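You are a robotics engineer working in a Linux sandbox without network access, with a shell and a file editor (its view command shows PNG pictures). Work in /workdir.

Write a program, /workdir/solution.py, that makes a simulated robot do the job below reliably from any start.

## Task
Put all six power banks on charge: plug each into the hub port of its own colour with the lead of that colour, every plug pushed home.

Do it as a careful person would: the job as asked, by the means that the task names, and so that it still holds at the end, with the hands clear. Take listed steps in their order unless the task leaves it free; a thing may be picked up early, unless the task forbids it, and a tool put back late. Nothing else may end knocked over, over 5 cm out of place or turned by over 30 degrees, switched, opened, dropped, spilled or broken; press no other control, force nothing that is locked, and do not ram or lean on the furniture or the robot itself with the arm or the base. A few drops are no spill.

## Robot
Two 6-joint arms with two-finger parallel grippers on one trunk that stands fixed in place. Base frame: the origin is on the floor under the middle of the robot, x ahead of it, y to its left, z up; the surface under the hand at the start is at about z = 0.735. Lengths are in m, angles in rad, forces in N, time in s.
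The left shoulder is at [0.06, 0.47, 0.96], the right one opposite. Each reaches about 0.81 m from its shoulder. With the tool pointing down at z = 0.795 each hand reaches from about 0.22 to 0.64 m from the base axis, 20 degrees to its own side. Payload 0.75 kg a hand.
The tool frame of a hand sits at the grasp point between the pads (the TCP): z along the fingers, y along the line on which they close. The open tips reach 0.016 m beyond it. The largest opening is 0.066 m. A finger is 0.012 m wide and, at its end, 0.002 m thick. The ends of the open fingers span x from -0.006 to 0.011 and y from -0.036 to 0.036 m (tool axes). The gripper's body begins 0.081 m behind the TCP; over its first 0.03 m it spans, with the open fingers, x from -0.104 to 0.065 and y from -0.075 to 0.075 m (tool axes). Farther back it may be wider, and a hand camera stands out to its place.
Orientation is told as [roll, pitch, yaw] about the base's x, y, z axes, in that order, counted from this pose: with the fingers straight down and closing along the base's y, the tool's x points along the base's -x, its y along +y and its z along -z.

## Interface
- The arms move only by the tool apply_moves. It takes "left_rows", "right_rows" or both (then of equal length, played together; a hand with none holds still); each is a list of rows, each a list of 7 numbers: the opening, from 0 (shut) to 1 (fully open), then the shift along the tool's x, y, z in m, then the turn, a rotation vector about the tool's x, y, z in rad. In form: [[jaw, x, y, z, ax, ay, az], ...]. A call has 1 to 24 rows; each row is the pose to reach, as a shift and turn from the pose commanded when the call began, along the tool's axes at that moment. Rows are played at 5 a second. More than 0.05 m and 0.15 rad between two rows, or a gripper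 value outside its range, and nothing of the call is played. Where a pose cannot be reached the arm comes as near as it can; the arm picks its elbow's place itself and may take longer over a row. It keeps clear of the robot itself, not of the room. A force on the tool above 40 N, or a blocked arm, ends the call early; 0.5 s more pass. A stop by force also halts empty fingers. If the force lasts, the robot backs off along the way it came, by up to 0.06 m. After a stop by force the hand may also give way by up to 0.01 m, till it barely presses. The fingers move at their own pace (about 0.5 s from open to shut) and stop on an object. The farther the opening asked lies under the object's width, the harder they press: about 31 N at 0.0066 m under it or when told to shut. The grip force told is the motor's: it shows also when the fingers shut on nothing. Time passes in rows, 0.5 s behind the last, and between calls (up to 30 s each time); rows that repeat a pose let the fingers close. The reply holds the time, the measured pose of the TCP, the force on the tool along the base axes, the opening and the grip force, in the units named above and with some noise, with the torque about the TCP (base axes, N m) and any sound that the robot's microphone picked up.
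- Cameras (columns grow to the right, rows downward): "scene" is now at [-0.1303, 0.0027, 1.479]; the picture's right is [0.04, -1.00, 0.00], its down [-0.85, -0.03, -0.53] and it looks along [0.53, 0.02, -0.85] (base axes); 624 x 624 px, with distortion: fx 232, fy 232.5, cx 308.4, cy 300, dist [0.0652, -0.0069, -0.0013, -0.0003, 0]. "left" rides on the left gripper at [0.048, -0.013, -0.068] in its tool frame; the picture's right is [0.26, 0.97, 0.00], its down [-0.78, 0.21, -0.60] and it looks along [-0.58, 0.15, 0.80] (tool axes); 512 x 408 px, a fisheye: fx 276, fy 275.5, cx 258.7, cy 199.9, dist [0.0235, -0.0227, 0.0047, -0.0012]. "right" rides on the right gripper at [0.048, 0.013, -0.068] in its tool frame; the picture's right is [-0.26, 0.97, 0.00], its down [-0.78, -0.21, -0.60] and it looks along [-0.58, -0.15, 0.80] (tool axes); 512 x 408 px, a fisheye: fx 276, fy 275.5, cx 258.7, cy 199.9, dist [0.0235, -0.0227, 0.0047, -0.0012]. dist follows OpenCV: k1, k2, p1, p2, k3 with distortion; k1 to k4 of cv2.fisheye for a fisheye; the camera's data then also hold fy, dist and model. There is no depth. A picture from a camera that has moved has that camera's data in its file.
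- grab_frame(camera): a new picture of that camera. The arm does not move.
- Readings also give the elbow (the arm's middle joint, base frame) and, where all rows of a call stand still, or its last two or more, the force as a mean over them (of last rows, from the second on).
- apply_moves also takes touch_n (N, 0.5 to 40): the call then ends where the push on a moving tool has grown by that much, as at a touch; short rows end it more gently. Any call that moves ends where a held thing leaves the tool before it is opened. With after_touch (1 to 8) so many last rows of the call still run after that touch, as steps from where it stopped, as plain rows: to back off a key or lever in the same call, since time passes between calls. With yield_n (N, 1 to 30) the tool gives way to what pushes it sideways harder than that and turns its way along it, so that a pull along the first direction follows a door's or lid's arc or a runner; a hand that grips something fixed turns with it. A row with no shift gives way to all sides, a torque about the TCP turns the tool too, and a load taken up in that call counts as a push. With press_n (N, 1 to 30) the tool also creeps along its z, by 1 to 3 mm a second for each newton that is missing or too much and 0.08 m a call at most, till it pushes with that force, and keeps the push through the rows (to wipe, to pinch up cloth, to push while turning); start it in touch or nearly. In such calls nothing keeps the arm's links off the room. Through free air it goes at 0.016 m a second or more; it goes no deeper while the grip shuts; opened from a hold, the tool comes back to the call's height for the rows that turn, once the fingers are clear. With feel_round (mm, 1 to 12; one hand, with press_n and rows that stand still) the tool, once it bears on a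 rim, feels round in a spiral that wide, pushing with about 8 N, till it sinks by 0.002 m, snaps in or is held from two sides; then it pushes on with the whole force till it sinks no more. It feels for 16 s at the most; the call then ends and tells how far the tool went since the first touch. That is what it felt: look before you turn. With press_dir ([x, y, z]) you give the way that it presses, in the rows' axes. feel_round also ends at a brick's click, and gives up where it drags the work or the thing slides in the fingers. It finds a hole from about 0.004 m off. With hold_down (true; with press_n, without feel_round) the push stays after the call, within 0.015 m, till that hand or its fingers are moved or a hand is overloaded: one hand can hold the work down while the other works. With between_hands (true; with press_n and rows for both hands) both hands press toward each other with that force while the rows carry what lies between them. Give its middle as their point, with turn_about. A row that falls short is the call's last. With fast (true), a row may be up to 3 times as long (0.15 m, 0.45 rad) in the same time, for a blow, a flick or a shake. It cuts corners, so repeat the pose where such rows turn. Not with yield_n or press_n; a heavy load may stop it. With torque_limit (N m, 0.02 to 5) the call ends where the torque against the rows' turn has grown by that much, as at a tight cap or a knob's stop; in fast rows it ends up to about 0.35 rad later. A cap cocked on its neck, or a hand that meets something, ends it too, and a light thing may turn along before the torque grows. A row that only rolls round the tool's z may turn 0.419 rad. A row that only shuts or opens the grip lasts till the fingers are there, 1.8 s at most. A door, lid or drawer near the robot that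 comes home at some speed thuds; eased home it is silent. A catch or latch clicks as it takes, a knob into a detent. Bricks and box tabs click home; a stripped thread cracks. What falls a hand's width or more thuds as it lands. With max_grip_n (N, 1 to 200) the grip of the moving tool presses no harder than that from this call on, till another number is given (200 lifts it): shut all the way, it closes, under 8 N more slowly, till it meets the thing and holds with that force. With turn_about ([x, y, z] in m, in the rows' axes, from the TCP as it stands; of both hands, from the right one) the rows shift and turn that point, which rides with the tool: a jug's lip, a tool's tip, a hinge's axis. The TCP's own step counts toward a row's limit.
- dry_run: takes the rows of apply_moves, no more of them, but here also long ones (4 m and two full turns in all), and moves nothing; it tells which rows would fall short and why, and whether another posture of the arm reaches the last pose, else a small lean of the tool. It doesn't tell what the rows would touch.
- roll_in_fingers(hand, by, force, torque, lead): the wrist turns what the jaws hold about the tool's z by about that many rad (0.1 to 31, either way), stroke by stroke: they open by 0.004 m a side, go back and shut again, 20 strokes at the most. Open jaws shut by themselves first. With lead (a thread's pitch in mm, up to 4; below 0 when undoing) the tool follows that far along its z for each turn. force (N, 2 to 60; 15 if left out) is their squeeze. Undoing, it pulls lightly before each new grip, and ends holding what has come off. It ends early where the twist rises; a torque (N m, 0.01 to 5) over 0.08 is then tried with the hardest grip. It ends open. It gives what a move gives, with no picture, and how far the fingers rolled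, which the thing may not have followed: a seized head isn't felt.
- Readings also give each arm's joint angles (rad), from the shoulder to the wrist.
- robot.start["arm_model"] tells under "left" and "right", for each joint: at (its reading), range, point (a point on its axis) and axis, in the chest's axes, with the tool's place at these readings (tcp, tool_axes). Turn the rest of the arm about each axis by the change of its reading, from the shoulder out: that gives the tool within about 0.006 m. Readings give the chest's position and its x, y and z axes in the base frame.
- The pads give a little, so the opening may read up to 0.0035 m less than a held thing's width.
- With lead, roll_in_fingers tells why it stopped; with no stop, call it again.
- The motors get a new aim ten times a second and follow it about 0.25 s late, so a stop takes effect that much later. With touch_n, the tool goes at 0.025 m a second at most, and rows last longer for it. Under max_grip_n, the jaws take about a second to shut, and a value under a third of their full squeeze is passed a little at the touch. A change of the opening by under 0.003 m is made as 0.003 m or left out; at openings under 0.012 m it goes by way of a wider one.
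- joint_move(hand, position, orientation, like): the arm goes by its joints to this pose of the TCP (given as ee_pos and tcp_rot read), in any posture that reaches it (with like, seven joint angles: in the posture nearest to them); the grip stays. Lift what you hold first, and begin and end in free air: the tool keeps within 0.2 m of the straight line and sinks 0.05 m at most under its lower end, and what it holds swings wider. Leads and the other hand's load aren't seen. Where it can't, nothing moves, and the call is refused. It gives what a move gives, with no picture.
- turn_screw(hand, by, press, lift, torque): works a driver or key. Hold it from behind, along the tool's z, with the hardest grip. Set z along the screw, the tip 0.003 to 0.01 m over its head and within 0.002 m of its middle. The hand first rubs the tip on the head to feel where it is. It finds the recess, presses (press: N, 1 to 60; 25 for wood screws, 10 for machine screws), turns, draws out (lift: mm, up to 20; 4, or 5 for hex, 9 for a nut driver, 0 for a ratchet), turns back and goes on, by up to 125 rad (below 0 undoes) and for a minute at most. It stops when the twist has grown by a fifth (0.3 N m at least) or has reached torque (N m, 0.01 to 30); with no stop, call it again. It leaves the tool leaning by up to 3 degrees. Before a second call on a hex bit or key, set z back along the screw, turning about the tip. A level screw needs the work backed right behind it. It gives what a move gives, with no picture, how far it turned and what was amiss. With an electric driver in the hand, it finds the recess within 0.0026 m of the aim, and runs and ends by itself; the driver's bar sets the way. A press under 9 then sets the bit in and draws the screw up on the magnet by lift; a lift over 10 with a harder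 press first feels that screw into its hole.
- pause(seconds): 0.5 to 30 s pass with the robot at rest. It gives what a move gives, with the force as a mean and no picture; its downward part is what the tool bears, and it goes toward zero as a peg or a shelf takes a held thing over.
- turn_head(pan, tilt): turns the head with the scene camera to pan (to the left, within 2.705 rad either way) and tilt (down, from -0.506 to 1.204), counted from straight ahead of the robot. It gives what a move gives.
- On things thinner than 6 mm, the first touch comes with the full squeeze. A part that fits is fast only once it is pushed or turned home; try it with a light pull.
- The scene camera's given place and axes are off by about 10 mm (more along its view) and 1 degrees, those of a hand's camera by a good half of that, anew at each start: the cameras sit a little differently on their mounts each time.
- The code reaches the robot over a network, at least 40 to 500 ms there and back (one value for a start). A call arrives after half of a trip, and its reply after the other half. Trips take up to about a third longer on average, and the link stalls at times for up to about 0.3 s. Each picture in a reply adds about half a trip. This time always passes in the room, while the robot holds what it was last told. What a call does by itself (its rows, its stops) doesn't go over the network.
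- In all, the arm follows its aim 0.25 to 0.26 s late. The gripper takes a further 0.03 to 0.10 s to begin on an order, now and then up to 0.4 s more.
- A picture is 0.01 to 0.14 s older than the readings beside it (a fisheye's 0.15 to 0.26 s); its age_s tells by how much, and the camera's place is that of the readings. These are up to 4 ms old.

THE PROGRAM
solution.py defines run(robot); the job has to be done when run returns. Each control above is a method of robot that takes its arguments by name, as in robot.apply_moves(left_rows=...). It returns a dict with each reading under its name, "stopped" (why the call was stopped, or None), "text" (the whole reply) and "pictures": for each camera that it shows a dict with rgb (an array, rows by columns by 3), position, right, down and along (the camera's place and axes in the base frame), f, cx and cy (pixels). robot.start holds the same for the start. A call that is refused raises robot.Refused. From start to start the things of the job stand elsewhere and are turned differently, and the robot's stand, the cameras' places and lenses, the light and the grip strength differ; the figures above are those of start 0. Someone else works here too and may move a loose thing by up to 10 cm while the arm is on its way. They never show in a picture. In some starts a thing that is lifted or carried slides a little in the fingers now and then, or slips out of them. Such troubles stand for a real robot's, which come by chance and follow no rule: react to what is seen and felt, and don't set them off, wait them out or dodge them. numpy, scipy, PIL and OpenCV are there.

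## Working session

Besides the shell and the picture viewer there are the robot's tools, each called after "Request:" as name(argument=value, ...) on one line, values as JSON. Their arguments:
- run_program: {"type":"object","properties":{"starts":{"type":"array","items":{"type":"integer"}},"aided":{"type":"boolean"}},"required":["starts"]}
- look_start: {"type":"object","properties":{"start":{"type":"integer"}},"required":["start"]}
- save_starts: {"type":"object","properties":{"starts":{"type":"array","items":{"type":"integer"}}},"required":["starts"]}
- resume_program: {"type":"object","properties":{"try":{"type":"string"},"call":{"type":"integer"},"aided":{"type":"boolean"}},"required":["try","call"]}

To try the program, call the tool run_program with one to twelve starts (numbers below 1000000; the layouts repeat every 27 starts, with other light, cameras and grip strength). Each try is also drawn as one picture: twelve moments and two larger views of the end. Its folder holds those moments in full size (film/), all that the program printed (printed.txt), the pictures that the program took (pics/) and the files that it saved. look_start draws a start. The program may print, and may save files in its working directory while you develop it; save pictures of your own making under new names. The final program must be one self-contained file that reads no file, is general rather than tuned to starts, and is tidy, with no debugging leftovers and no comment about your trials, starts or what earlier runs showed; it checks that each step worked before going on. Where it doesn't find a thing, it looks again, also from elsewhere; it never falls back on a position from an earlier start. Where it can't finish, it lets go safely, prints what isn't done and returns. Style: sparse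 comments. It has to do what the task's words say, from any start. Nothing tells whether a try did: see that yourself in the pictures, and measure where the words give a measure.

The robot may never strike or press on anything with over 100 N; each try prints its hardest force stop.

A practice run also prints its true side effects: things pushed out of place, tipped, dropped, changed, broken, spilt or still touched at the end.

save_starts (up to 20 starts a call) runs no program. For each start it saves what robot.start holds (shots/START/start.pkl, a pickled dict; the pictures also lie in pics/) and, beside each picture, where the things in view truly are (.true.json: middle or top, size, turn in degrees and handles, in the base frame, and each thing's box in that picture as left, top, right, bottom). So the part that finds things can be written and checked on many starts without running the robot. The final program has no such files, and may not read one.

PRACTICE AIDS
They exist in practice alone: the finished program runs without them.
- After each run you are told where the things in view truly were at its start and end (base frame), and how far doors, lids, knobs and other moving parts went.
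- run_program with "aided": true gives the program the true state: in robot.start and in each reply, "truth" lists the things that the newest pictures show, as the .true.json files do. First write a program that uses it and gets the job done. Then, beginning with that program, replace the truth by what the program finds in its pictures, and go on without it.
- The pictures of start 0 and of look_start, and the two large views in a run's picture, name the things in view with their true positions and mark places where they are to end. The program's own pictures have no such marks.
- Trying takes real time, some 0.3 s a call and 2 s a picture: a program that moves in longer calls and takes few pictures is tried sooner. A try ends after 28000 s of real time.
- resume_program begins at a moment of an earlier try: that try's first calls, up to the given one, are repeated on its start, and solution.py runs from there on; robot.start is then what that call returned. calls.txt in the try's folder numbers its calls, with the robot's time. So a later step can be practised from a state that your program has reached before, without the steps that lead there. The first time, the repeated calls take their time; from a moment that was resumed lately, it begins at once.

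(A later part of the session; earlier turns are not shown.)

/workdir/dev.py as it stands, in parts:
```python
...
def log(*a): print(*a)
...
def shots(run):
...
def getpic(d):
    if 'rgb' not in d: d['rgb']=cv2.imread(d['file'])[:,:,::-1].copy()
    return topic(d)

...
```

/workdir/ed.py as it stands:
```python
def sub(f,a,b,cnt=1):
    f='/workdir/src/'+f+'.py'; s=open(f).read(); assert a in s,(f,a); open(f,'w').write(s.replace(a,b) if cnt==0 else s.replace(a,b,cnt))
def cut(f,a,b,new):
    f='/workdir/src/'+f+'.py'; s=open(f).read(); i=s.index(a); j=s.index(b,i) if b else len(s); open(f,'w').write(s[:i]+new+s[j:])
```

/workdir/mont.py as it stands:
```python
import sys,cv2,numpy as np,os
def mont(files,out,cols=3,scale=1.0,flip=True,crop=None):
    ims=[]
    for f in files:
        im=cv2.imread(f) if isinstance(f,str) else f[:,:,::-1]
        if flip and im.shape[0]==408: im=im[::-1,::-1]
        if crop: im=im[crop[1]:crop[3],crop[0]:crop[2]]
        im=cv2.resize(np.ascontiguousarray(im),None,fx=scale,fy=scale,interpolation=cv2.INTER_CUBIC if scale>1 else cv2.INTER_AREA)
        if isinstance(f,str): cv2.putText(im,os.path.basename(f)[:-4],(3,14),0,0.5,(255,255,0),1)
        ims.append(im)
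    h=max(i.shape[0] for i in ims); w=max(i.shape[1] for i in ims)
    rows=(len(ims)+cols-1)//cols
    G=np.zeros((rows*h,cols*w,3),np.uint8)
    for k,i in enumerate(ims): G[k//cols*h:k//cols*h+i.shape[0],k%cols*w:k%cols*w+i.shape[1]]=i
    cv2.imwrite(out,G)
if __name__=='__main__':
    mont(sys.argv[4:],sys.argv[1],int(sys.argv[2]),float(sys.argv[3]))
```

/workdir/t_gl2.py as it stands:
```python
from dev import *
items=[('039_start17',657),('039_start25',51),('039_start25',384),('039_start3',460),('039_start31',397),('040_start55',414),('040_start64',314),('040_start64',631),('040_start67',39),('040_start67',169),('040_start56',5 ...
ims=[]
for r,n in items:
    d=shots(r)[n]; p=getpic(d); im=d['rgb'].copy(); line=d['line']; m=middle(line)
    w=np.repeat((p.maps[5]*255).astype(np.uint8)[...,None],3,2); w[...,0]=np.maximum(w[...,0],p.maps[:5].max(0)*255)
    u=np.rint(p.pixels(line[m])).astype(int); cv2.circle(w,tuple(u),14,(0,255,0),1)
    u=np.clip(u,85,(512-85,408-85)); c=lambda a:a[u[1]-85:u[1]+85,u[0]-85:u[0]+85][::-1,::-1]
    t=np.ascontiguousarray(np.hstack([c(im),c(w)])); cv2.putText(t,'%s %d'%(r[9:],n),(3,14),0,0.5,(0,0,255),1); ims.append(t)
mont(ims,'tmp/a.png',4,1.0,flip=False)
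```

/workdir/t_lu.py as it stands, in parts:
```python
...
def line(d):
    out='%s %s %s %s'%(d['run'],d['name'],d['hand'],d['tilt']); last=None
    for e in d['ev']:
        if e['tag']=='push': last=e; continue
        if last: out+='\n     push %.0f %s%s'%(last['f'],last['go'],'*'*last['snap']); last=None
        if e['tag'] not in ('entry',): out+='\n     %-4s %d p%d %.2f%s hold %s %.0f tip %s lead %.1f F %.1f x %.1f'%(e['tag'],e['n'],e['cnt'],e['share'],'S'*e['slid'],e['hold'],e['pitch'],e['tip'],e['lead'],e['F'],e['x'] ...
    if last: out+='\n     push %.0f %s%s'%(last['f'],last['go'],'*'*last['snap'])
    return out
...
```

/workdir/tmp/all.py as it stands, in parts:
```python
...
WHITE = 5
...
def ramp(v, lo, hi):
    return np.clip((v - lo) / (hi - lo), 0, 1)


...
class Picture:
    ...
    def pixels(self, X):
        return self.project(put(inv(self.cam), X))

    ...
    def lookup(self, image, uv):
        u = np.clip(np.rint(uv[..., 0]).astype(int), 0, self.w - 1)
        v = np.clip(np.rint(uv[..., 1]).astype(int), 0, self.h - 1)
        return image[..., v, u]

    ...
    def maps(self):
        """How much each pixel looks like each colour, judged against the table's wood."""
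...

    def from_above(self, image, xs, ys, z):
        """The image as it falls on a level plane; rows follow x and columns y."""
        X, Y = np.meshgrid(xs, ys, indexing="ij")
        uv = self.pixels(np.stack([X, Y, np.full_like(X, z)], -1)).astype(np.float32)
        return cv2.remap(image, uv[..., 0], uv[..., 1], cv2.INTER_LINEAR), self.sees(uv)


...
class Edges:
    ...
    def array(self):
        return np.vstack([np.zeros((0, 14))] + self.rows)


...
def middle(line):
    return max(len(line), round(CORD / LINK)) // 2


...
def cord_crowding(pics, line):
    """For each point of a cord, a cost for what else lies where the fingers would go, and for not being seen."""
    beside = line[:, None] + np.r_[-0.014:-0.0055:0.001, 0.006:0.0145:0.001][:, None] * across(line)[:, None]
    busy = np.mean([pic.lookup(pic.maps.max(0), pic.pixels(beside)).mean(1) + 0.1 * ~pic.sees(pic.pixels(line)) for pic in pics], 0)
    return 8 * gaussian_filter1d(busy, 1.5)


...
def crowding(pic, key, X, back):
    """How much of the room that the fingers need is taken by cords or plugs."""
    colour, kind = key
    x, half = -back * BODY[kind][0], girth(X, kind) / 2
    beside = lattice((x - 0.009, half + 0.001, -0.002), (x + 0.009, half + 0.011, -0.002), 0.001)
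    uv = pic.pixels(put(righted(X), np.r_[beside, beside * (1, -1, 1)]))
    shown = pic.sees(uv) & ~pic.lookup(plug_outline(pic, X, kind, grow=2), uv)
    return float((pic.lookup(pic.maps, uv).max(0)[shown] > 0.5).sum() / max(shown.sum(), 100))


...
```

View /workdir/tmp/a.png

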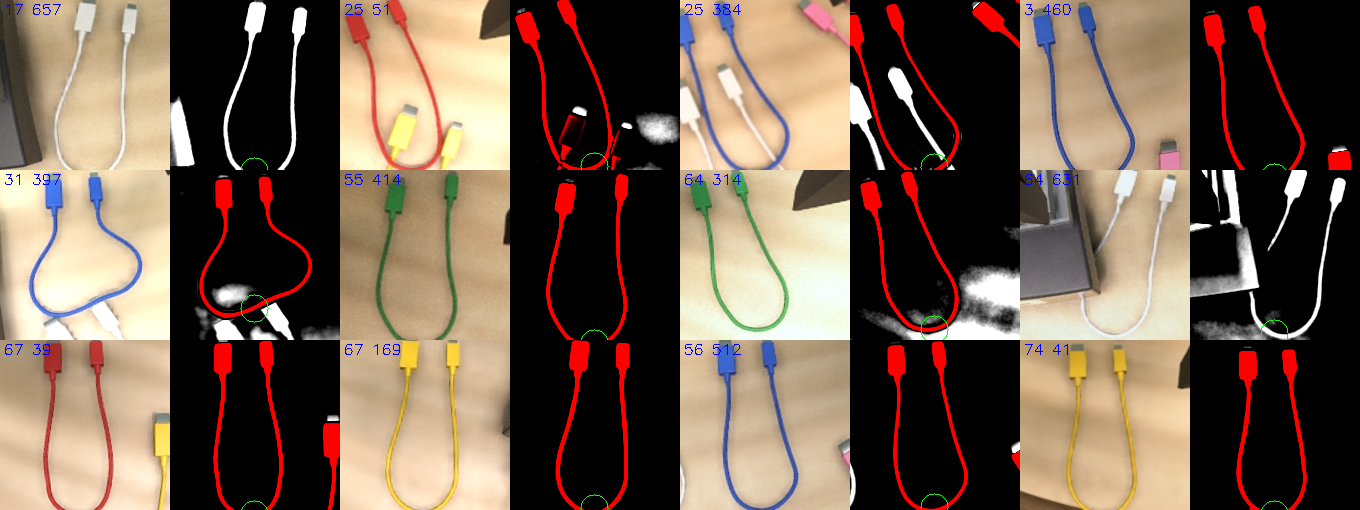

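```bash
cd /workdir; cp -r src tmp/src_040; python3 - <<'E'
from ed import *
sub('a_base','''    def from_above(self''','''    def clutter(self):
        """Where cords or plugs lie; white counts only near sharp edges, which glare doesn't have."""
        contrast = cv2.morphologyEx(cv2.GaussianBlur(self.rgb[..., 2], (0, 0), 1), cv2.MORPH_GRADIENT, np.ones((5, 5)))
        return np.maximum(self.maps[:WHITE].max(0), self.maps[WHITE] * (contrast > 12))

    def from_above(self''')
sub('c_ucord','pic.lookup(pic.maps.max(0), pic.pixels(beside))','pic.lookup(pic.clutter(), pic.pixels(beside))')
sub('g_job','(pic.lookup(pic.maps, uv).max(0)[shown] > 0.5)','(pic.lookup(pic.clutter(), uv)[shown] > 0.5)')
E
sed -i 's/p.maps\[5\]\*255/p.clutter()*255/' t_gl2.py; python3 t_gl2.py; cat > t_gl3.py <<'E'
from dev import *
rows=[]
for run in sorted(glob.glob('runs/039_*')+glob.glob('runs/040_*')):
    S=shots(run[5:])
    for n,d in S.items():
        if 'line' in d and len(d['line'])>48:
            p=getpic(d); L=d['line']; m=middle(L); u=p.pixels(L[[0,m,-1]]); 
            rows.append((u[1,1],u[0,1],u[2,1],cord_crowding([p],L)[m-2:m+3].min(),np.arcsin(d['tool'][0,2]),L.mean(0)[0]-d['tool'][0,3])); d.pop('rgb')
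R=np.array(rows); print(len(R)); 
for k,nm in enumerate(('bend v','plug v','plug v','crowd','tilt','dx')): print(nm,np.percentile(R[:,k],[2,10,25,50,75,90,98]))
for lo,hi in ((-99,0),(0,5),(5,10),(10,15),(15,20),(20,30),(30,400)):
    s=(R[:,0]>=lo)&(R[:,0]<hi); print(lo,hi,s.sum(),np.median(R[s,3]),(R[s,3]>0.6).mean())
E
python3 t_gl3.py
```

```text
332
bend v [-11.667  -3.052   4.618  13.144  24.227  40.746  79.152]
plug v [107.245 117.601 127.692 136.929 144.734 153.252 164.575]
plug v [104.497 116.103 125.481 133.931 142.539 157.325 183.838]
crowd [0.    0.    0.    0.    0.248 1.02  1.656]
tilt [-0.013 -0.005 -0.001  0.003  0.008  0.013  0.251]
dx [-0.017 -0.014 -0.01  -0.006  0.004  0.012  0.047]
-99 0 46 1.088577100274362 1.0
0 5 44 0.24904264255102748 0.3181818181818182
5 10 52 0.0 0.0
10 15 45 0.0 0.0
15 20 41 0.0 0.024390243902439025
20 30 42 0.0 0.023809523809523808
30 400 62 0.0 0.03225806451612903
```

View /workdir/tmp/a.png

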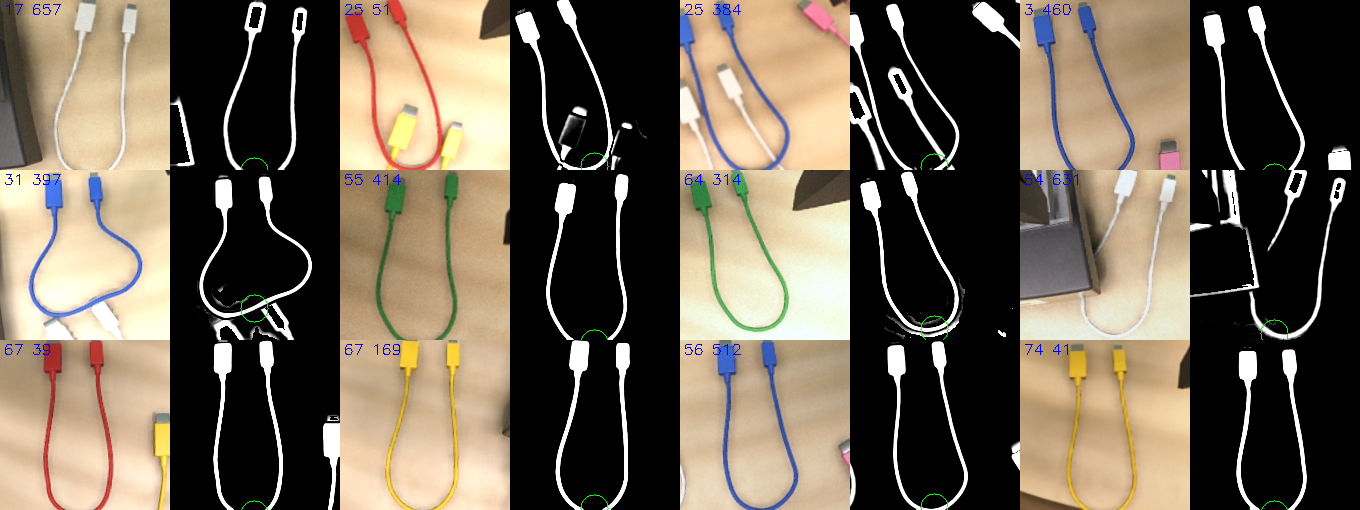

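```bash
cd /workdir; python3 - <<'E'
from dev import *
d=shots('039_start25')[51]; p=getpic(d); im=d['rgb']; line=d['line']; m=middle(line)
u=np.rint(p.pixels(line[m])).astype(int); u=np.clip(u,85,(512-85,408-85)); c=lambda a:a[u[1]-85:u[1]+85,u[0]-85:u[0]+85][::-1,::-1]
A=c(im); M=c(p.maps[1])
for y,x in ((128,63),(132,62),(137,60),(142,110),(60,70),(20,120),(160,48)): print(A[y,x],M[y,x])
rgb = cv2.GaussianBlur(p.rgb, (0, 0), 0.7); lg = np.log(rgb + 8); a, b = lg[..., 0] - lg[..., 1], lg[..., 2] - lg[..., 1]
wood = (a > 0.02) & (a < 0.3) & (b < -0.08) & (b > -0.4) & (rgb[..., 1] > 110); wood &= rgb[..., 1] >= np.percentile(rgb[..., 1][wood], 40)
print(np.median(a[wood]),np.median(b[wood]),np.median(rgb[wood],0), c(a)[132,62],c(b)[132,62])
E
grep -h "saw.*yellow" runs/039_start25/printed.txt | head -12
```

```text
[254 255 144] 0.048342098
[255 255 149] 0.0
[255 255 152] 0.0
[255 255 177] 0.0
[237 193 146] 0.0
[254 215 162] 0.0
[238  81  66] 0.0
0.1519227 -0.2454772 [253.467 215.836 166.493] 4.7683716e-07 -0.5199795
   saw wide yellow plug 0.88 [542.1 266.3] -5
   saw narrow yellow plug 0.95 [539.  226.5] -5
   saw narrow yellow plug 0.70 [536.8 224.1] -5
   saw narrow yellow plug 0.62 [543.5 267. ] 10
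[174]   saw wide yellow plug 0.96 [542.3 262.8] -5
   saw narrow yellow plug 0.98 [538.4 222.4] -5
[203]   saw wide yellow plug 0.96 [392.7  23.6] -5
   saw narrow yellow plug 0.98 [401.3 -23.4] -5
   saw narrow yellow plug 0.56 [268.3  34.2] 50
   saw narrow yellow plug 0.56 [258.4 -19.1] 175
[246]   saw narrow yellow plug 0.99 [400.1 -25.7] -40
```

```bash
cd /workdir; cat > t_y.py <<'E'
from dev import *
out=[]
for run in sorted(glob.glob('runs/03[89]_*')+glob.glob('runs/040_*')):
    S=shots(run[5:])
    for n,d in S.items():
        if d['tag'] not in ('glance','mid','hover'): continue
        p=getpic(d); rgb=cv2.GaussianBlur(p.rgb,(0,0),0.7); d.pop('rgb')
        if (rgb[...,1]>246).sum()<50: continue
        lg = np.log(rgb + 8); a, b = lg[..., 0] - lg[..., 1], lg[..., 2] - lg[..., 1]
        wood = (a > 0.02) & (a < 0.3) & (b < -0.08) & (b > -0.4) & (rgb[..., 1] > 110)
        if wood.sum()<200: continue
        wood &= rgb[..., 1] >= np.percentile(rgb[..., 1][wood], 40); b=b-np.median(b[wood])
        add=ramp(rgb[...,1],244,250)*ramp(b,-0.06,-0.12); new=(add>0.5)&(p.maps[1]<0.5)
        if new.sum()>20: out.append((new.sum(),run[5:],n,np.hstack([p.rgb.astype(np.uint8),np.dstack([new*255,p.maps[1]*255,p.maps[1]*0]).astype(np.uint8)])[::-1,::-1]))
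out.sort(key=lambda o:-o[0]); print([(int(o[0]),o[1],o[2]) for o in out])
mont([np.ascontiguousarray(o[3]) for o in out[:12]],'tmp/a.png',3,0.45,flip=False)
E
python3 t_y.py
```

```text
[(1086, '040_start64', 185), (888, '040_start64', 146), (819, '039_start25', 51), (715, '039_start25', 31), (617, '039_start25', 71), (463, '040_start64', 1006), (462, '039_start17', 47), (439, '040_start64', 583), (425, '039_start25', 135), (364, '039_start25', 203), (360, '040_start64', 53), (357, '040_start64', 229), (328, '040_start64', 93), (306, '040_start64', 483), (302, '039_start31', 544), (297, '039_start41', 67), (289, '040_start64', 548), (265, '039_start31', 484), (227, '039_start31', 441), (218, '039_start25', 69), (208, '039_start25', 463), (199, '040_start64', 546), (189, '038_start19', 363), (150, '038_start19', 195), (150, '039_start36', 274), (145, '039_start25', 92), (143, '039_start25', 205), (140, '038_start6', 110), (133, '038_start3', 164), (126, '039_start25', 314), (123, '040_start64', 40), (109, '039_start25', 94), (103, '039_start25', 551), (89, '039_start41', 113), (76, '040_start61', 290), (75, '039_start25', 176), (70, '039_start3', 147), (68, '038_start6', 55), (58, '040_start61', 512), (52, '040_start64', 231), (47, '039_start41', 29), (46, '039_start41', 47), (40, '040_start64', 272), (40, '040_start64', 967), (36, '039_start25', 29), (36, '039_start25', 312), (35, '039_start31', 201), (28, '039_start3', 118), (24, '039_start31', 443), (23, '040_start67', 80), (21, '039_start25', 249)]
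```

View /workdir/tmp/a.png

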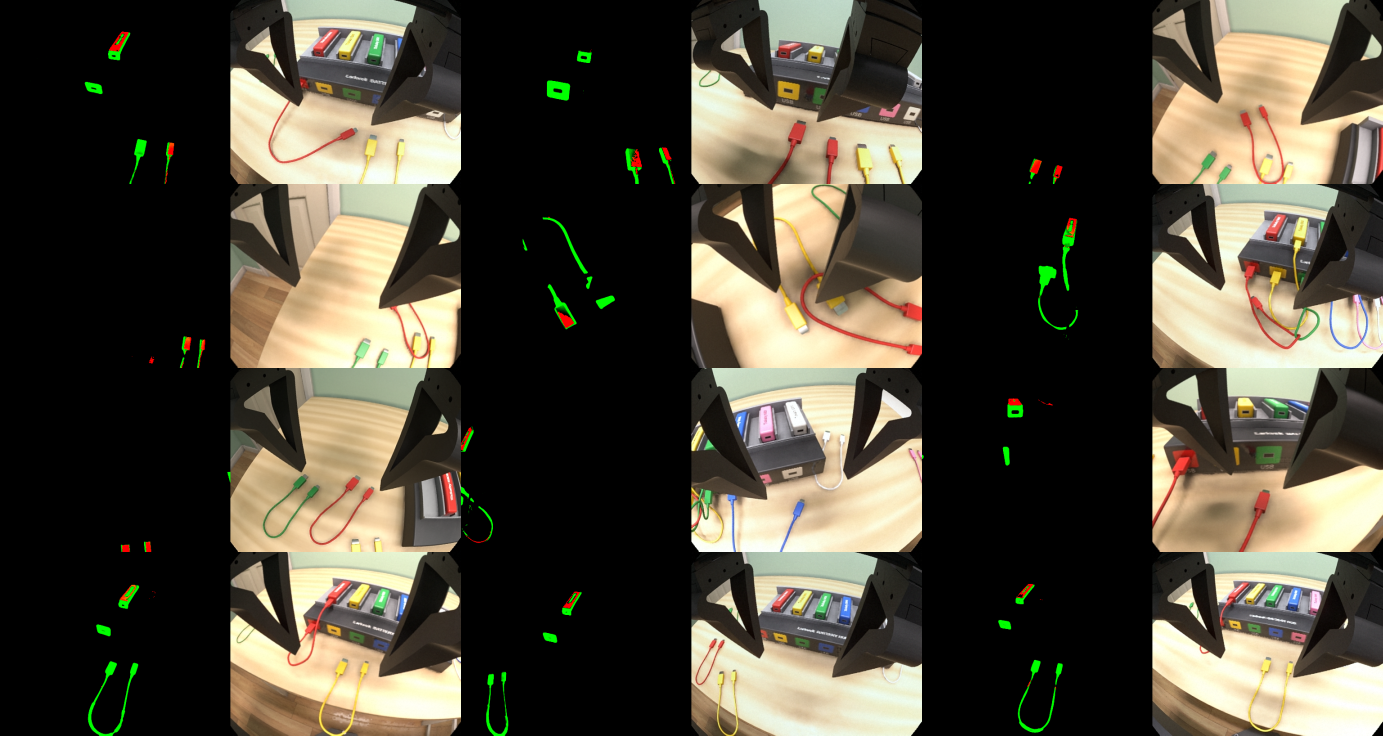

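```bash
cd /workdir; wc -l src/*.py; cat src/g_job.py
```

```text
   177 src/a_base.py
   137 src/b_fit.py
    64 src/b_hand.py
    98 src/c_station.py
   146 src/c_tplug.py
    83 src/c_ucord.py
   220 src/d_arm.py
    51 src/e_room.py
   320 src/f_plan.py
   915 src/g_job.py
     8 src/h_run.py
  2219 total


# ---------------------------------------------------------------- the job

KEYS = [(colour, kind) for colour in range(6) for kind in (WIDE, NARROW)]
FORCES = (1.5, 4, 7, 9.5, 12, 14, 16, 18, 20, 22)
HARDEST = 28
BRACE = 13
MOVES = 7
GUARD = 25
THREAD = 0.0003
TIP_OVER = 0.75
SLIPS = [(0, 0, 0), (0.004, 0, 0), (-0.004, 0, 0), (0, 0.003, 0), (0, -0.003, 0), (0, -0.006, 0), (0, 0, 0.2), (0, 0, -0.2), (0, 0, 0.45), (0, 0, -0.45)]
Sighting = namedtuple("Sighting", "pose rank crowd")


def plug_outline(pic, X, kind, pad=0.0, grow=0):
    half = BODY[kind] / 2 + pad
    return pic.outline(put(X, corners((-BODY[kind][0] - BOOT[0] - pad, -half[1], -half[2]), (BLADE[kind][0] + pad, half[1], half[2]))), grow)


def crowding(pic, key, X, back):
    """How much of the room that the fingers need is taken by cords or plugs."""
    colour, kind = key
    x, half = -back * BODY[kind][0], girth(X, kind) / 2
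    beside = lattice((x - 0.009, half + 0.001, -0.002), (x + 0.009, half + 0.011, -0.002), 0.001)
    uv = pic.pixels(put(righted(X), np.r_[beside, beside * (1, -1, 1)]))
    shown = pic.sees(uv) & ~pic.lookup(plug_outline(pic, X, kind, grow=2), uv)
    return float((pic.lookup(pic.clutter(), uv)[shown] > 0.5).sum() / max(shown.sum(), 100))


def level_hold(hold, kind):
    """The pads centre a plug and set it square; only its place between them and its pitch are free."""
    back = pose(-0.7 * BODY[kind][0] * EX)
    T = hold @ back
    ahead = T[:3, 0] * (1, 0, 1) / norm(T[[0, 2], 0])
    side = np.sign(T[1, 1]) * EY
    return pose(T[:3, 3] * (1, 0, 1), np.c_[ahead, side, np.cross(ahead, side)]) @ inv(back)


class Job:
    def __init__(self, robot):
        self.robot, self.arms = robot, [Arm(robot, "left"), Arm(robot, "right")]
        self.arms[0].other, self.arms[1].other = self.arms[::-1]
        self.station, self.edge, self.bank_shift = None, 0.28, np.zeros(6)
        self.gripped, self.grip_width = None, 0.0
        self.seen, self.fresh, self.guess, self.hint, self.lines = {}, set(), {}, {}, {}
        self.last = None  #D
        self.offered, self.home, self.unsure = set(), set(), True
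        self.tries, self.snags, self.fails, self.pushes, self.tugs, self.tips = (Counter() for _ in range(6))
        self.moves, self.misses, self.landings = Counter(), Counter(), Counter()

    def room(self, but=None):
        return Room(self.station, (self.home | self.offered) - {but}, self.edge)

    # ------------------------------------------------------------ getting about

    def rest_pose(self, arm):
        return upright((0.36, 0.5 * arm.side, 1.05))

    def travel(self, arm, goal, width, but=None):
        for other in self.arms:
            if other is not arm and norm(gap(other.tool, self.rest_pose(other))[:3]) > 0.05:
                self.go(other, self.rest_pose(other), FULL)
        self.go(arm, goal, width, but)

    def go(self, arm, goal, width, but=None):
        if arm.adrift:
            self.rise(arm)
        way = free_way(arm, goal, max(width, arm.width), self.room(but))
        if way is None:
            raise Snag("found no way for the hand")
        if arm.tool[2, 3] < TABLE + 0.11 and len(way) > 1:
            arm.move(way.pop(0), rest=0)
        arm.move(*way, jaw=width, step=0.04)

    def recover(self):
        """Lets go of what is held, low over the table if it can, and brings the hands clear."""
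        for arm in self.arms:
            arm.adrift |= bool(arm.tool[2, 3] < TABLE + 0.14)
            for step in (self.let_go, self.rise):
                try:
                    step(arm)
                except (Snag, self.robot.Refused):
                    pass

    def let_go(self, arm):
        if arm.jaw > 0:
            return
        try:
            over = put(inv(self.station), put(arm.tool, TIP * EZ))
            if arm.width > THREAD and (over[0] < -0.035 or abs(over[1]) > 0.22):
                arm.move(moved(arm.tool, min(0, 0.012 - over[2]) * EZ), step=0.01, touch_n=20)
        finally:
            arm.open_to(arm.width + 0.01)

    def back_off(self, arm):
        """Draws the fingers back along their length, or as nearly so as the robot's body allows."""
        ways = [arm.tool @ pose(-0.035 * EZ), moved(arm.tool, 0.035 * EZ), moved(arm.tool, (0.012, 0, 0.033))]
        arm.move(ways[np.maximum(arm.strain(ways), 0.85).argmin()], step=0.012)

    def rise(self, arm):
        if arm.tool[2, 3] < TABLE + 0.14:
            self.back_off(arm)
            arm.move(eased(arm, moved(arm.tool, 0.03 * EX * (body_gap(arm.tool[None])[0] < 0.02)), 0.15))
        if arm.adrift:
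            arm.swing(self.rest_pose(arm))

    # ------------------------------------------------------------ setting up

    def calibrate(self, arm):
        """Finds where the hand's camera sits, from pictures of the fingers."""
        for x, y, tilt in ((0.40, 0.40, 0), (0.40, 0.52, 0.2), (0.46, 0.46, 0.6)):
            arm.move(upright((x, y * arm.side, 0.96), 0, tilt))
            shots = []
            for width in (0.036, FULL):
                arm.open_to(width)
                shots.append((arm.look(), arm.width))
            fit = fit_mount(shots, inv(arm.read) @ shots[-1][0].told)
            log('mount', arm.hand, show(inv(fit.pose)), '%.2f' % fit.share)  #D
            if fit.share > 0.8:
                arm.mount = inv(fit.pose)
                return arm.move(self.rest_pose(arm))
        raise Snag("could not find the fingers in their camera's picture")

    def fit_station(self, pic, S, pivot, sigma, rough):
        start = station_search(pic, S, pivot, sigma)[0] if rough else None
        views = [(pic, pic.cam, lambda M: station_edges(M, self.bank_shift, self.home))]
        return Fit(views, S, pivot, sigma, (8, 5, 3, 2, 1.5), start=start, groups=15, grow=0.4, slack=[(1 + k, EY, 0.0008) for k in range(6)])

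    def sight_station(self, pic, rough):
        """The best fit of the station in a picture, from a pose that may be some centimetres off."""
        pivot, sigma, hidden, fits = pose(pic.cam[:3, 3]), np.r_[0.025, 0.025, 0.015, 0.06, 0.06, 0.07], pic.hidden, []
        for S in [rough] + [station_search(pic, rough, pivot, t * sigma, self.home)[0] for t in (1, 0.4)]:
            pic.hidden = hidden.copy()
            self.hide_plugs(pic, S, self.room().plugs, 0.003)
            fits += [self.fit_station(pic, S, pivot, 0.5 * sigma, searched) for searched in (False, True)]
        return max(fits, key=lambda fit: fit.merit)

    def find_station(self):
        """Finds the hub, and squares each arm's readings with it."""
        for arm in self.arms:
            if self.station is not None:
                self.go(arm, self.rest_pose(arm), FULL)
        scene = Picture(self.robot.grab_frame(camera="scene")["pictures"]["scene"])
        score, rough = station_from_afar(scene)
        if score < 0.4:
            raise Snag("did not find the hub")
        self.station, views = rough, []
        for arm in self.arms:
            for x, y, z in ((-0.03, 0.15, 0.13), (-0.06, 0.17, 0.16), (-0.08, 0.12, 0.13)):
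                self.travel(arm, eased(arm, upright(put(rough, (x, y * arm.side, z)), heading(rough), 0.5), 0), FULL)
                fit = self.sight_station(shot(arm, 'station'), rough)
                log('station', arm.hand, '%.2f %d' % (fit.share, fit.count), show(fit.pose), fit.slack * 1e3)  #D
                if fit.share > 0.75 - 0.01 * len(self.home) and fit.count > 70 - 2 * len(self.home):
                    break
            else:
                raise Snag("could not make out the hub's ports")
            self.bank_shift += fit.slack
            views.append((arm.read, inv(fit.pose) @ arm.tool))
        read, local = (np.array([view[k][:2, 3] for view in views]) for k in (0, 1))
        yaw = wrap(np.arctan2(*(read[0] - read[1])[::-1]) - np.arctan2(*(local[0] - local[1])[::-1]))
        self.station = flat(*(read.mean(0) - rot(yaw * EZ)[:2, :2] @ local.mean(0)), TABLE, yaw)
        for arm, (read, local) in zip(self.arms, views):
            T = self.station @ local
            arm.skew, arm.shift = T[:3, :3] @ read[:3, :3].T, T[:3, 3] - read[:3, 3]
        self.unsure = False
        log('S', show(self.station), [(a.shift * 1e3, rotvec(a.skew) / DEG) for a in self.arms])  #D

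    def find_edge(self):
        """The table's front edge is the last sharp rise in brightness on the way to the hub."""
        edges = []
        for y in self.station[1, 3] + np.array([0.08, -0.16]):
            pic, xs = self.view((0.25, y), 0.17, 'edge'), np.arange(0.16, self.station[0, 3] - 0.06, 0.002)
            light, seen = pic.from_above(pic.rgb[..., 2], xs, y + np.linspace(-0.05, 0.05, 41), TABLE)
            rises = np.where(seen[4:] & seen[:-4], (light[4:] + 8) / (light[:-4] + 8), np.nan)
            sharp = (rises > 1.25).sum(1) > np.maximum(0.5 * np.isfinite(rises).sum(1), 8)
            edges.append(xs[1:-3][sharp].max(initial=PLATFORM[1][0] + 0.02))
        self.edge = max(edges)
        log('EDGE', np.array(edges) * 1e3)  #D

    # ------------------------------------------------------------ finding plugs

    def hide_plugs(self, pic, S, keys, pad):
        for key in keys:
            pic.hidden |= plug_outline(pic, S @ port(key), key[1], pad)

    def hide_hub(self, pic):
        for box in HUB:
            pic.hidden |= pic.outline(put(self.station, corners(np.maximum(box[0], (-1, -1, 0.004)), box[1])))
        self.hide_plugs(pic, self.station, self.room().plugs, 0.004)

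    def anchor(self, pic):
        """Corrects a picture's camera pose by the hub, where enough of the hub is in view."""
        hidden = pic.hidden.copy()
        self.hide_plugs(pic, self.station, self.room().plugs, 0.002)
        if pic.sees(pic.pixels(put(self.station, PORT_EDGES[:, :3]))).sum() > 40:
            fit = self.fit_station(pic, self.station, pose(pic.cam[:3, 3]), np.repeat((0.007, 0.03), 3), True)
            if fit.share > 0.7 and fit.count > 50:
                pic.cam = self.station @ inv(fit.pose) @ pic.cam
                SHOTS[-1]['cam'] = pic.cam  #D
        pic.hidden = hidden

    def view(self, spot, height, tag):
        """A picture of a place on the table, from above."""
        options = [(arm, upright((spot[0] - height * np.tan(tilt) + shift, spot[1], TABLE + height), 0, tilt))
                   for tilt, shift in ((0, 0), (-0.25, 0.02), (0.25, -0.01), (0.5, -0.02)) for arm in self.arms]
        costs = [max(arm.strain([T])[0], 0.6) + 0.01 * k + 0.05 * (arm.tool[2, 3] > 1) + (clearance([T], FULL, self.room())[0] < 0.015)
                 for k, (arm, T) in enumerate(options)]
        arm, T = options[np.argmin(costs)]
        self.travel(arm, eased(arm, T, 0), FULL)
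        pic = shot(arm, tag)
        self.anchor(pic)
        return pic

    def glance(self, spot, height, colours):
        """Looks at a place and notes the loose plugs of these colours."""
        pic = self.view(spot, height, 'glance')
        self.hide_hub(pic)
        for colour in colours:
            kinds = [kind for kind in (WIDE, NARROW) if (colour, kind) not in self.room().plugs]
            for at in thick_spots(pic, colour, np.add(spot[:2], (0.04, 0)), 0.2) if kinds else ():
                (score, X), kind = max(((plug_guess(pic, colour, kind, at), kind) for kind in kinds), key=lambda guess: guess[0][0])
                key, rank = (colour, kind), score - norm(X[:3, 3] - pic.cam[:3, 3])
                log('   saw', name(key), '%.2f' % score, X[:2, 3] * 1e3, '%.0f' % (heading(X) / DEG))  #D
                self.hint[colour] = max(self.hint.get(colour, (-1,)), (rank, *at))
                if score > 0.55 and (key not in self.fresh or rank > self.seen[key].rank or rank > 0.55 and norm(X[:2, 3] - self.guess[key]) > 0.035):
                    self.seen[key] = Sighting(X, rank, min(crowding(pic, key, X, back) for back in (0.45, 0.7)))
                    self.guess[key] = X[:2, 3]
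                    self.fresh.add(key)
        return pic

    def viewpoints(self):
        y, near = self.station[1, 3], max(self.edge + 0.08, 0.31)
        side = [(near, 0.2), (near, 0.42), (near + 0.14, 0.45), (near + 0.28, 0.46), (near + 0.28, 0.3), (near + 0.14, 0.28)]
        return [np.array([x, y + sign * dy]) for sign in (1, -1) for x, dy in side] + [np.array([near, y])]

    def clear_view(self, key):
        return key in self.fresh and self.seen[key].rank > 0.5

    def survey(self):
        for spot in self.viewpoints():
            colours = {key[0] for key in KEYS if key not in self.home and not self.clear_view(key)}
            own = {colour for colour in colours if (colour < 3) == (spot[1] > self.station[1, 3])}
            if own:
                self.glance(spot, 0.17, own)

    def locate(self, keys):
        """Looks for a lead's loose plugs where the first of them should be, and then all over the table."""
        key = keys[0]
        self.fresh -= set(keys)
        self.hint.pop(key[0], None)
        guess = self.guess.get(key, put(self.station, (0, 0.3 if key[0] < 3 else -0.3, 0))[:2])
        spots = sorted(self.viewpoints(), key=lambda spot: norm(spot - guess))
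        if len(keys) == 1:
            spots = [spot for spot in spots if norm(spot - (self.station @ port(mate(key)))[:2, 3]) < CORD + 0.05]
        spots, done = [guess - (0.025, 0)] + spots, []
        while spots and not self.clear_view(key) and (len(done) < 4 or not self.fresh & set(keys)):
            rank, *at = self.hint.get(key[0], (0, 0, 0))
            closer = [at + np.array(shift) for shift in ((-0.015, 0), (-0.04, 0.035), (-0.04, -0.035)) if rank > 0.15]
            closer = [spot for spot in closer if all(norm(spot - other) > 0.025 for other in done)]
            done.append(closer[0] if closer else spots.pop(0))
            self.glance(done[-1], 0.14 if closer or len(done) == 1 else 0.17, {key[0]})
        for key in set(keys) - self.fresh:
            self.seen.pop(key, None)

    # ------------------------------------------------------------ choosing the next step

    def loose(self, colour):
        """A lead's plugs that aren't home, the left one first, so that the other stays on the side that is still free."""
        def cost(key):
            if key not in self.seen:
                return 1
            here, there = (put(inv(self.station) @ self.seen.get(k, self.seen[key]).pose, -0.02 * EX) for k in (key, mate(key)))
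            return 0.25 * (here[1] < there[1]) + 0.1 * self.fails[key] + 0.07 * self.tips[key] * on_side(self.seen[key].pose)
        return sorted((key for key in KEYS if key[0] == colour and key not in self.home), key=cost)

    def queue(self):
        """The unfinished leads from left to right; one that gives much trouble waits till the others are done."""
< truncated lines 293-636 >
        """The plug's pose in the hand, the station's pose and the port's, all from one picture."""
        self.check_grip(arm, key)
        pic = shot(arm, tag, 1)
        hold = self.fit_hold(pic, arm, key, hold)
        pic.hidden |= plug_outline(pic, arm.tool @ hold, key[1], grow=1)
        S, P = self.fit_port(pic, key, S, rough)
        log('  %-5s' % tag, self.holdinfo, self.portinfo, 'hold', hold[:3, 3] * 1e3, '%.1f' % (np.arctan2(hold[2, 0], -hold[0, 0]) / DEG), 'tip', show(inv(P) @ arm.tool @ hold @ pose(BLADE[key[1]][0] * EX)))  #D
        return hold, S, P

    def stroke(self, arm, aim, axis):
        """Backs off and comes up to a commanded pose in one even move, so that the joints' friction repeats."""
        back = moved(aim, -STAND_OFF * axis)
        arm.play(steps(arm.aim, back, 0.01, 0.05) + [back] + steps(back, aim, 0.004, 1) + [aim])

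    def line_up(self, arm, key, hold, S, P, offset):
        """Brings the tip of the blade into the mouth of the port, bearing only lightly on the rim if it meets that."""
        tip = pose(BLADE[key[1]][0] * EX)
        wanted = lambda depth: P @ pose(np.r_[depth, offset]) @ inv(hold @ tip)
        lead = lambda: (arm.aim - arm.read)[:3, 3] @ P[:3, 0]
        arm.move(wanted(-0.006), step=0.004)
        free = lead()
        for k in range(9):
            hold, S, P = self.sight(arm, key, hold, S, 'al%d' % k)
            miss = untwist(inv(P @ pose(np.r_[0, offset])) @ arm.tool @ hold @ tip)
            if abs(miss[1:3]).max() < 0.0007 + 0.0001 * k and miss[0] > -0.0015 and norm(miss[3:]) < 0.05 + 0.003 * k:
                return hold, S, P
            change = gap(arm.tool, wanted(0.0005 if k else -0.0005)) * (0.7 if k else 1)
            if lead() > free + 0.0025:
                change[:3] -= max(0, change[:3] @ P[:3, 0] + lead() - free - 0.004) * P[:3, 0]
            self.stroke(arm, pose(arm.aim[:3, 3] + change[:3], rot(change[3:]) @ arm.aim[:3, :3]), P[:3, 0])
        raise Snag(f"could not line up the {name(key)}")

    def push(self, arm, key, P, depth):
        """Pushes straight in, harder while nothing gives and the plug doesn't buckle; tells whether it snapped home."""
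        axis, start, lag, snaps = P[:3, 0], arm.read, arm.lag, arm.snaps
        stage, gone, risen = 0, 0.0, 0.0
        while stage < len(FORCES) and arm.snaps == snaps and depth + gone < BLADE[key[1]][0] + 0.006 and -0.003 < risen < 0.0018:
            if FORCES[stage] > 10 and depth + gone < 0.002 or -arm.force @ axis > HARDEST:
                break
            arm.lean(moved(start, (gone + 0.0005) * axis), FORCES[stage] * axis, lag)
            shift = put(arm.read, 0.013 * EZ) - put(start, 0.013 * EZ)
            log('   push %.1f' % FORCES[stage], shift @ P[:3, :3] * 1e3, 'F', arm.force @ P[:3, :3], *txt(arm))  #D
            stage += shift @ axis - gone < 0.0012
            gone, risen = shift @ axis, shift[2]
        arm.lean(moved(start, gone * axis), -axis, lag)
        self.pushes[key] += stage == len(FORCES)
        return arm.snaps > snaps

    def press_home(self, arm, key, hold, S, P):
        """Pushes till the plug snaps in, three times at most; tells whether it is in far enough to be let go."""
        blade, snaps = BLADE[key[1]][0], arm.snaps
        depth = (inv(P) @ arm.tool @ hold)[0, 3] + blade
        try:
            for _ in range(3):
                if self.push(arm, key, P, depth):
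                    break
                hold, S, P = self.sight(arm, key, hold, S, 'end', True)
                miss = untwist(inv(P) @ arm.tool @ hold @ pose(blade * EX))
                if miss[0] < 0.0011 or abs(miss[1]) > (0.0014 if miss[0] < 0.0035 else 0.003) or abs(miss[2]) > 0.003:
                    return False
                if norm(miss[3:]) > 0.06:
                    self.straighten(arm, key, hold, P)
                depth = max(miss[0], 0.0025)
            else:
                if depth < 0.6 * blade:
                    return False
        except Turned:
            raise
        except Snag as trouble:
            print(trouble)
            self.pushes[key] += arm.adrift
        self.pushes[key] += 2 * (arm.snaps > snaps)
        return True

    def straighten(self, arm, key, hold, P):
        """Sets a plug that stands in its port square with it."""
        out = (inv(P) @ arm.tool @ hold)[0, 3]
        arm.move(P @ pose(out * EX) @ inv(hold), step=0.004)

    def bear_down(self, arm, colour, spot):
        """Presses on a bank with both fingertips; tells whether they stay on it."""
        self.go(arm, moved(spot, 0.04 * EZ), 0.04)
        spot = moved(spot, bank_offset(shot(arm, 'brace'), self.station, colour))
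        arm.move(moved(spot, 0.015 * EZ), moved(spot, 0.005 * EZ), jaw=0.012, step=0.008)
        lag = arm.lag
        arm.lean(arm.as_read(spot), -4 * EZ, lag)
        arm.lean(arm.read, -BRACE * EZ, lag)
        log('  brace', arm.hand, show(inv(self.station) @ spot @ pose(TIP * EZ)), gap(spot, arm.tool)[:3] * 1e3, arm.force)  #D
        return arm.tool[2, 3] > spot[2, 3] - 0.008

    @contextmanager
    def braced(self, worker, key):
        """Holds the hub down with the other hand where a push toward one of its ends would slide it round."""
        arm = self.arms[worker is self.arms[0]]
        plan = plan_brace(arm, key, self.station) if abs(port(key)[1, 3]) > MIDDLE_PORTS else None
        lift = lambda: arm.move(moved(arm.tool, 0.045 * EZ), step=0.008)
        try:
            for _ in range(2) if plan else ():
                if self.bear_down(arm, *plan):
                    break
                lift()
            yield
        finally:
            if plan and arm.tool[2, 3] < plan[1][2, 3] + 0.02:
                lift()

    def first_sight(self, arm, key, hold):
        """Looks for the port, from other places too where the fingers hide too much of the hub."""
        for shift in ((-0.012, -0.015, 0.01), (-0.02, 0.005, 0.02), (-0.035, -0.01, 0.035)):
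            with suppress(Hidden):
                return self.sight(arm, key, hold, self.station, 'entry', True)
            arm.move(stand_off(key, self.station) @ pose(shift) @ inv(hold), step=0.012)
        return self.sight(arm, key, hold, self.station, 'entry', True)

    def dock(self, arm, key, hold):
        """Puts a held plug into its port and lets go; if it won't enter, it is laid back at its berth."""
        S = self.station
        self.pushes[key] = 0
        try:
            hold, S, P = self.first_sight(arm, key, hold)
            self.offered.add(key)
            arm.move(stand_off(key, S) @ inv(hold), step=0.012)
            with self.braced(arm, key):
                with suppress(Hidden):
                    hold, S, P = self.sight(arm, key, hold, S, 'down', True)
                for offset in ((0, 0), (0, 0), (0, 0.0012), (0, -0.0012)):
                    hold, S, P = self.line_up(arm, key, hold, S, P, np.array(offset))
                    if self.press_home(arm, key, hold, S, P):
                        return self.release(arm)
                    arm.move(stand_off(key, S) @ inv(hold), step=0.004)
            raise Snag(f"the {name(key)} did not go in")
        except Snag:
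            if arm.jaw == 0 and arm.width > 0.005:
                X = S @ flat(-0.036, berth(key[0])[1] + 0.028 * (1 - 2 * key[1]), BODY[key[1]][2] / 2, 0)
                way = [stand_off(key, S), S @ port(key) @ pose(-(0.036 + port(key)[0, 3]) * EX), moved(X, 0.02 * EZ)]
                arm.move(*(T @ inv(hold) for T in way), step=0.008)
                self.lay_down(arm, key, hold, X)
            raise

    def redock(self, key, X):
        """Takes a plug that stands part of the way in its port, and pushes it home."""
        log('AGAIN', name(key))  #D
        plan = self.port_plan(key)
        X = self.confirmed(key, self.fit_seated(self.approach(key, plan, X), key)[0])
        arm, hold = plan.arm, self.pick(key, plan, X)
        try:
            with self.braced(arm, key):
                hold, S, P = self.sight(arm, key, hold, self.station, 'again', True)
                self.straighten(arm, key, hold, P)
                self.press_home(arm, key, *self.sight(arm, key, hold, S, 'again'))
        finally:
            self.release(arm)
        self.inspect(key, arm)

    def port_plan(self, key):
        options = [(dock_effort(arm, key, usual_hold(key[1], tilt), self.room(key)) + (tilt - 0.45) ** 2, arm, tilt) for arm in self.arms for tilt in TILTS]
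        cost, arm, tilt = min(options, key=lambda option: option[0])
        return Plan(cost, arm, tilt, False, None, True)

    def inspect(self, key, arm=None):
        """Looks at a port and notes whether its plug is home; tells the plug's pose if it is only part of the way in."""
        plan, X, pushed = self.port_plan(key), None, self.pushes[key] >= 2
        for view in ([None] if arm else []) + [(0.075 - 0.03 * key[1], 0), (0.04, 0.012), (0.04, -0.012), (0.02, 0)]:
            if view:
                arm, at = plan.arm, self.station @ port(key) @ pose(view[1] * EY)
                self.travel(arm, moved(grip_pose(at, key[1], plan.tilt), view[0] * EZ), 0.04, key)
            else:
                arm.open_to(0.04)
            fit, off = self.fit_seated(shot(arm, 'seat'), key)
            if fit.share > 0.55 and fit.count > 12:
                if pushed and off[0, 3] > -0.002 and norm(rotvec(off)) < 0.09:
                    self.home.add(key)
                    self.offered.discard(key)
                    return None
                X, pushed = fit.pose, pushed and X is None
                if not pushed:
                    break
        self.home.discard(key)
        (self.offered.discard if X is None else self.offered.add)(key)
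        self.guess[key] = put(self.station, (-0.05, port(key)[1, 3], 0))[:2]
        self.pushes[key] = min(self.pushes[key], 1)
        return X

    # ------------------------------------------------------------ the whole

    def bring(self, key, plan, again=False):
        """Takes a plug from the table to its port, or to a place on the way."""
        log('PLAN', name(key), 'cost %.2f' % plan.cost, plan.arm.hand, plan.tilt, plan.turned, 'dock' if plan.docks else show(inv(self.station) @ plan.goal), 'from', show(inv(self.station) @ self.seen[key].pose))  #D
        self.last = key  #D
        self.fails[key] += not again
        before = self.seen[key].pose
        pic = self.approach(key, plan, before)
        self.hide_plugs(pic, self.station, self.room().plugs, 0.004)
        X = self.confirmed(key, refind_plug(pic, key, before))
        if on_side(X) != on_side(before):
            self.seen[key] = self.seen[key]._replace(pose=X)
            plan = None if again else self.plan(key)
            if plan is None:
                raise Snag(f"found no grip on the {name(key)} as it lies")
            return self.bring(key, plan, True)
        back = min((0.7, 0.55, 0.4, 0.82), key=lambda back: crowding(pic, key, X, back) + 0.03 * abs(back - 0.7))
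        hold = self.pick(key, plan, X, back)
        self.tips[key] += on_side(X)
        self.carry(key, plan, hold)
        self.fails[key] = 0
        if plan.docks:
            self.dock(plan.arm, key, hold)
            self.inspect(key, plan.arm)
        else:
            self.lay_down(plan.arm, key, hold, plan.goal)

    def begin(self, colour):
        """Clears a loose lead's lane, brings the lead to its berth, or from there plugs in its first end; tells whether it found a way."""
        view = self.study(colour, lambda: self.berthed(colour))
        for other in self.in_lane(colour):
            log('NOTE', COLOURS[other], 'is in the lane of', COLOURS[colour])  #D
            if self.shift(other, *self.study(other)):
                return True
        key = self.loose(colour)[0]
        direct = self.neat(colour) and self.fails[key] < 2 and plan_direct(self.arms, key, self.seen[key].pose, self.room())
        if direct and self.berthed(colour):
            self.bring(key, direct)
            return True
        arrived = any(self.off_berth(colour, self.seen[end].pose) < 0.12 for end in self.fresh & {key, mate(key)})
        if arrived and self.landings[colour] > 1 + (self.tips[key] + self.tips[mate(key)]) // 2:
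            return False
        log('   lies', *[show(inv(self.station) @ self.seen[k].pose) + ' %.2f' % self.seen[k].crowd for k in self.loose(colour) if k in self.fresh])  #D
        return self.shift(colour, *view, direct)

    def step(self, colour):
        """Brings a lead a step nearer to being plugged in."""
        if self.unsure:
            self.find_station()
        for key in ((colour, WIDE), (colour, NARROW)):
            doubt = self.fails[mate(key)] if key in self.home else key in self.pushes and key not in self.seen
            X = self.inspect(key) if doubt or key in self.offered else None
            if X is not None:
                self.last = key  #D
                return self.redock(key, X)
        if colour in self.unplugged() and self.moves[colour] < MOVES and self.begin(colour):
            return
        if self.loose(colour):
            self.locate(self.loose(colour))
            keys = self.loose(colour)
            for key in keys:
                plan = self.plan(key) if key in self.fresh and self.fails[key] % 3 < 2 else None
                if plan:
                    return self.bring(key, plan)
            key = keys[self.tries[colour] % len(keys)]
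            self.last = key  #D
            self.fails[key] += 1
            self.tug(key)

    def attempt(self, action, *args):
        try:
            action(*args)
            return True
        except (Snag, self.robot.Refused) as trouble:
            print(f"{trouble}; trying again")
            self.unsure |= isinstance(trouble, Hidden)
            self.recover()
            return False

    def set_up(self):
        for arm in self.arms:
            arm.move(self.rest_pose(arm))
        for arm in self.arms:
            if arm.mount is None:
                self.calibrate(arm)
        self.find_station()
        self.find_edge()
        self.survey()

    def work(self):
        if not any(self.attempt(self.set_up) for _ in range(3)):
            return
        while self.queue():
            while self.queue():
                colour = self.queue()[0]
                self.tries[colour] += 1
                done = self.attempt(self.step, colour)
                self.snags[colour] = 0 if done else self.snags[colour] + 1
                if done: log('HOME' if self.last in self.home else 'STEP', name(self.last), CALLS[0])  #D
                if sum(self.tries.values()) > len(self.home) + LIMIT[0]: return  #D
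            for key in sorted(self.home):
                any(self.attempt(self.inspect, key) for _ in range(2))
            log('CHECKED', len(self.home), CALLS[0])  #D

    def finish(self):
        self.recover()
        for arm in self.arms:
            self.attempt(self.go, arm, self.rest_pose(arm), FULL)
```

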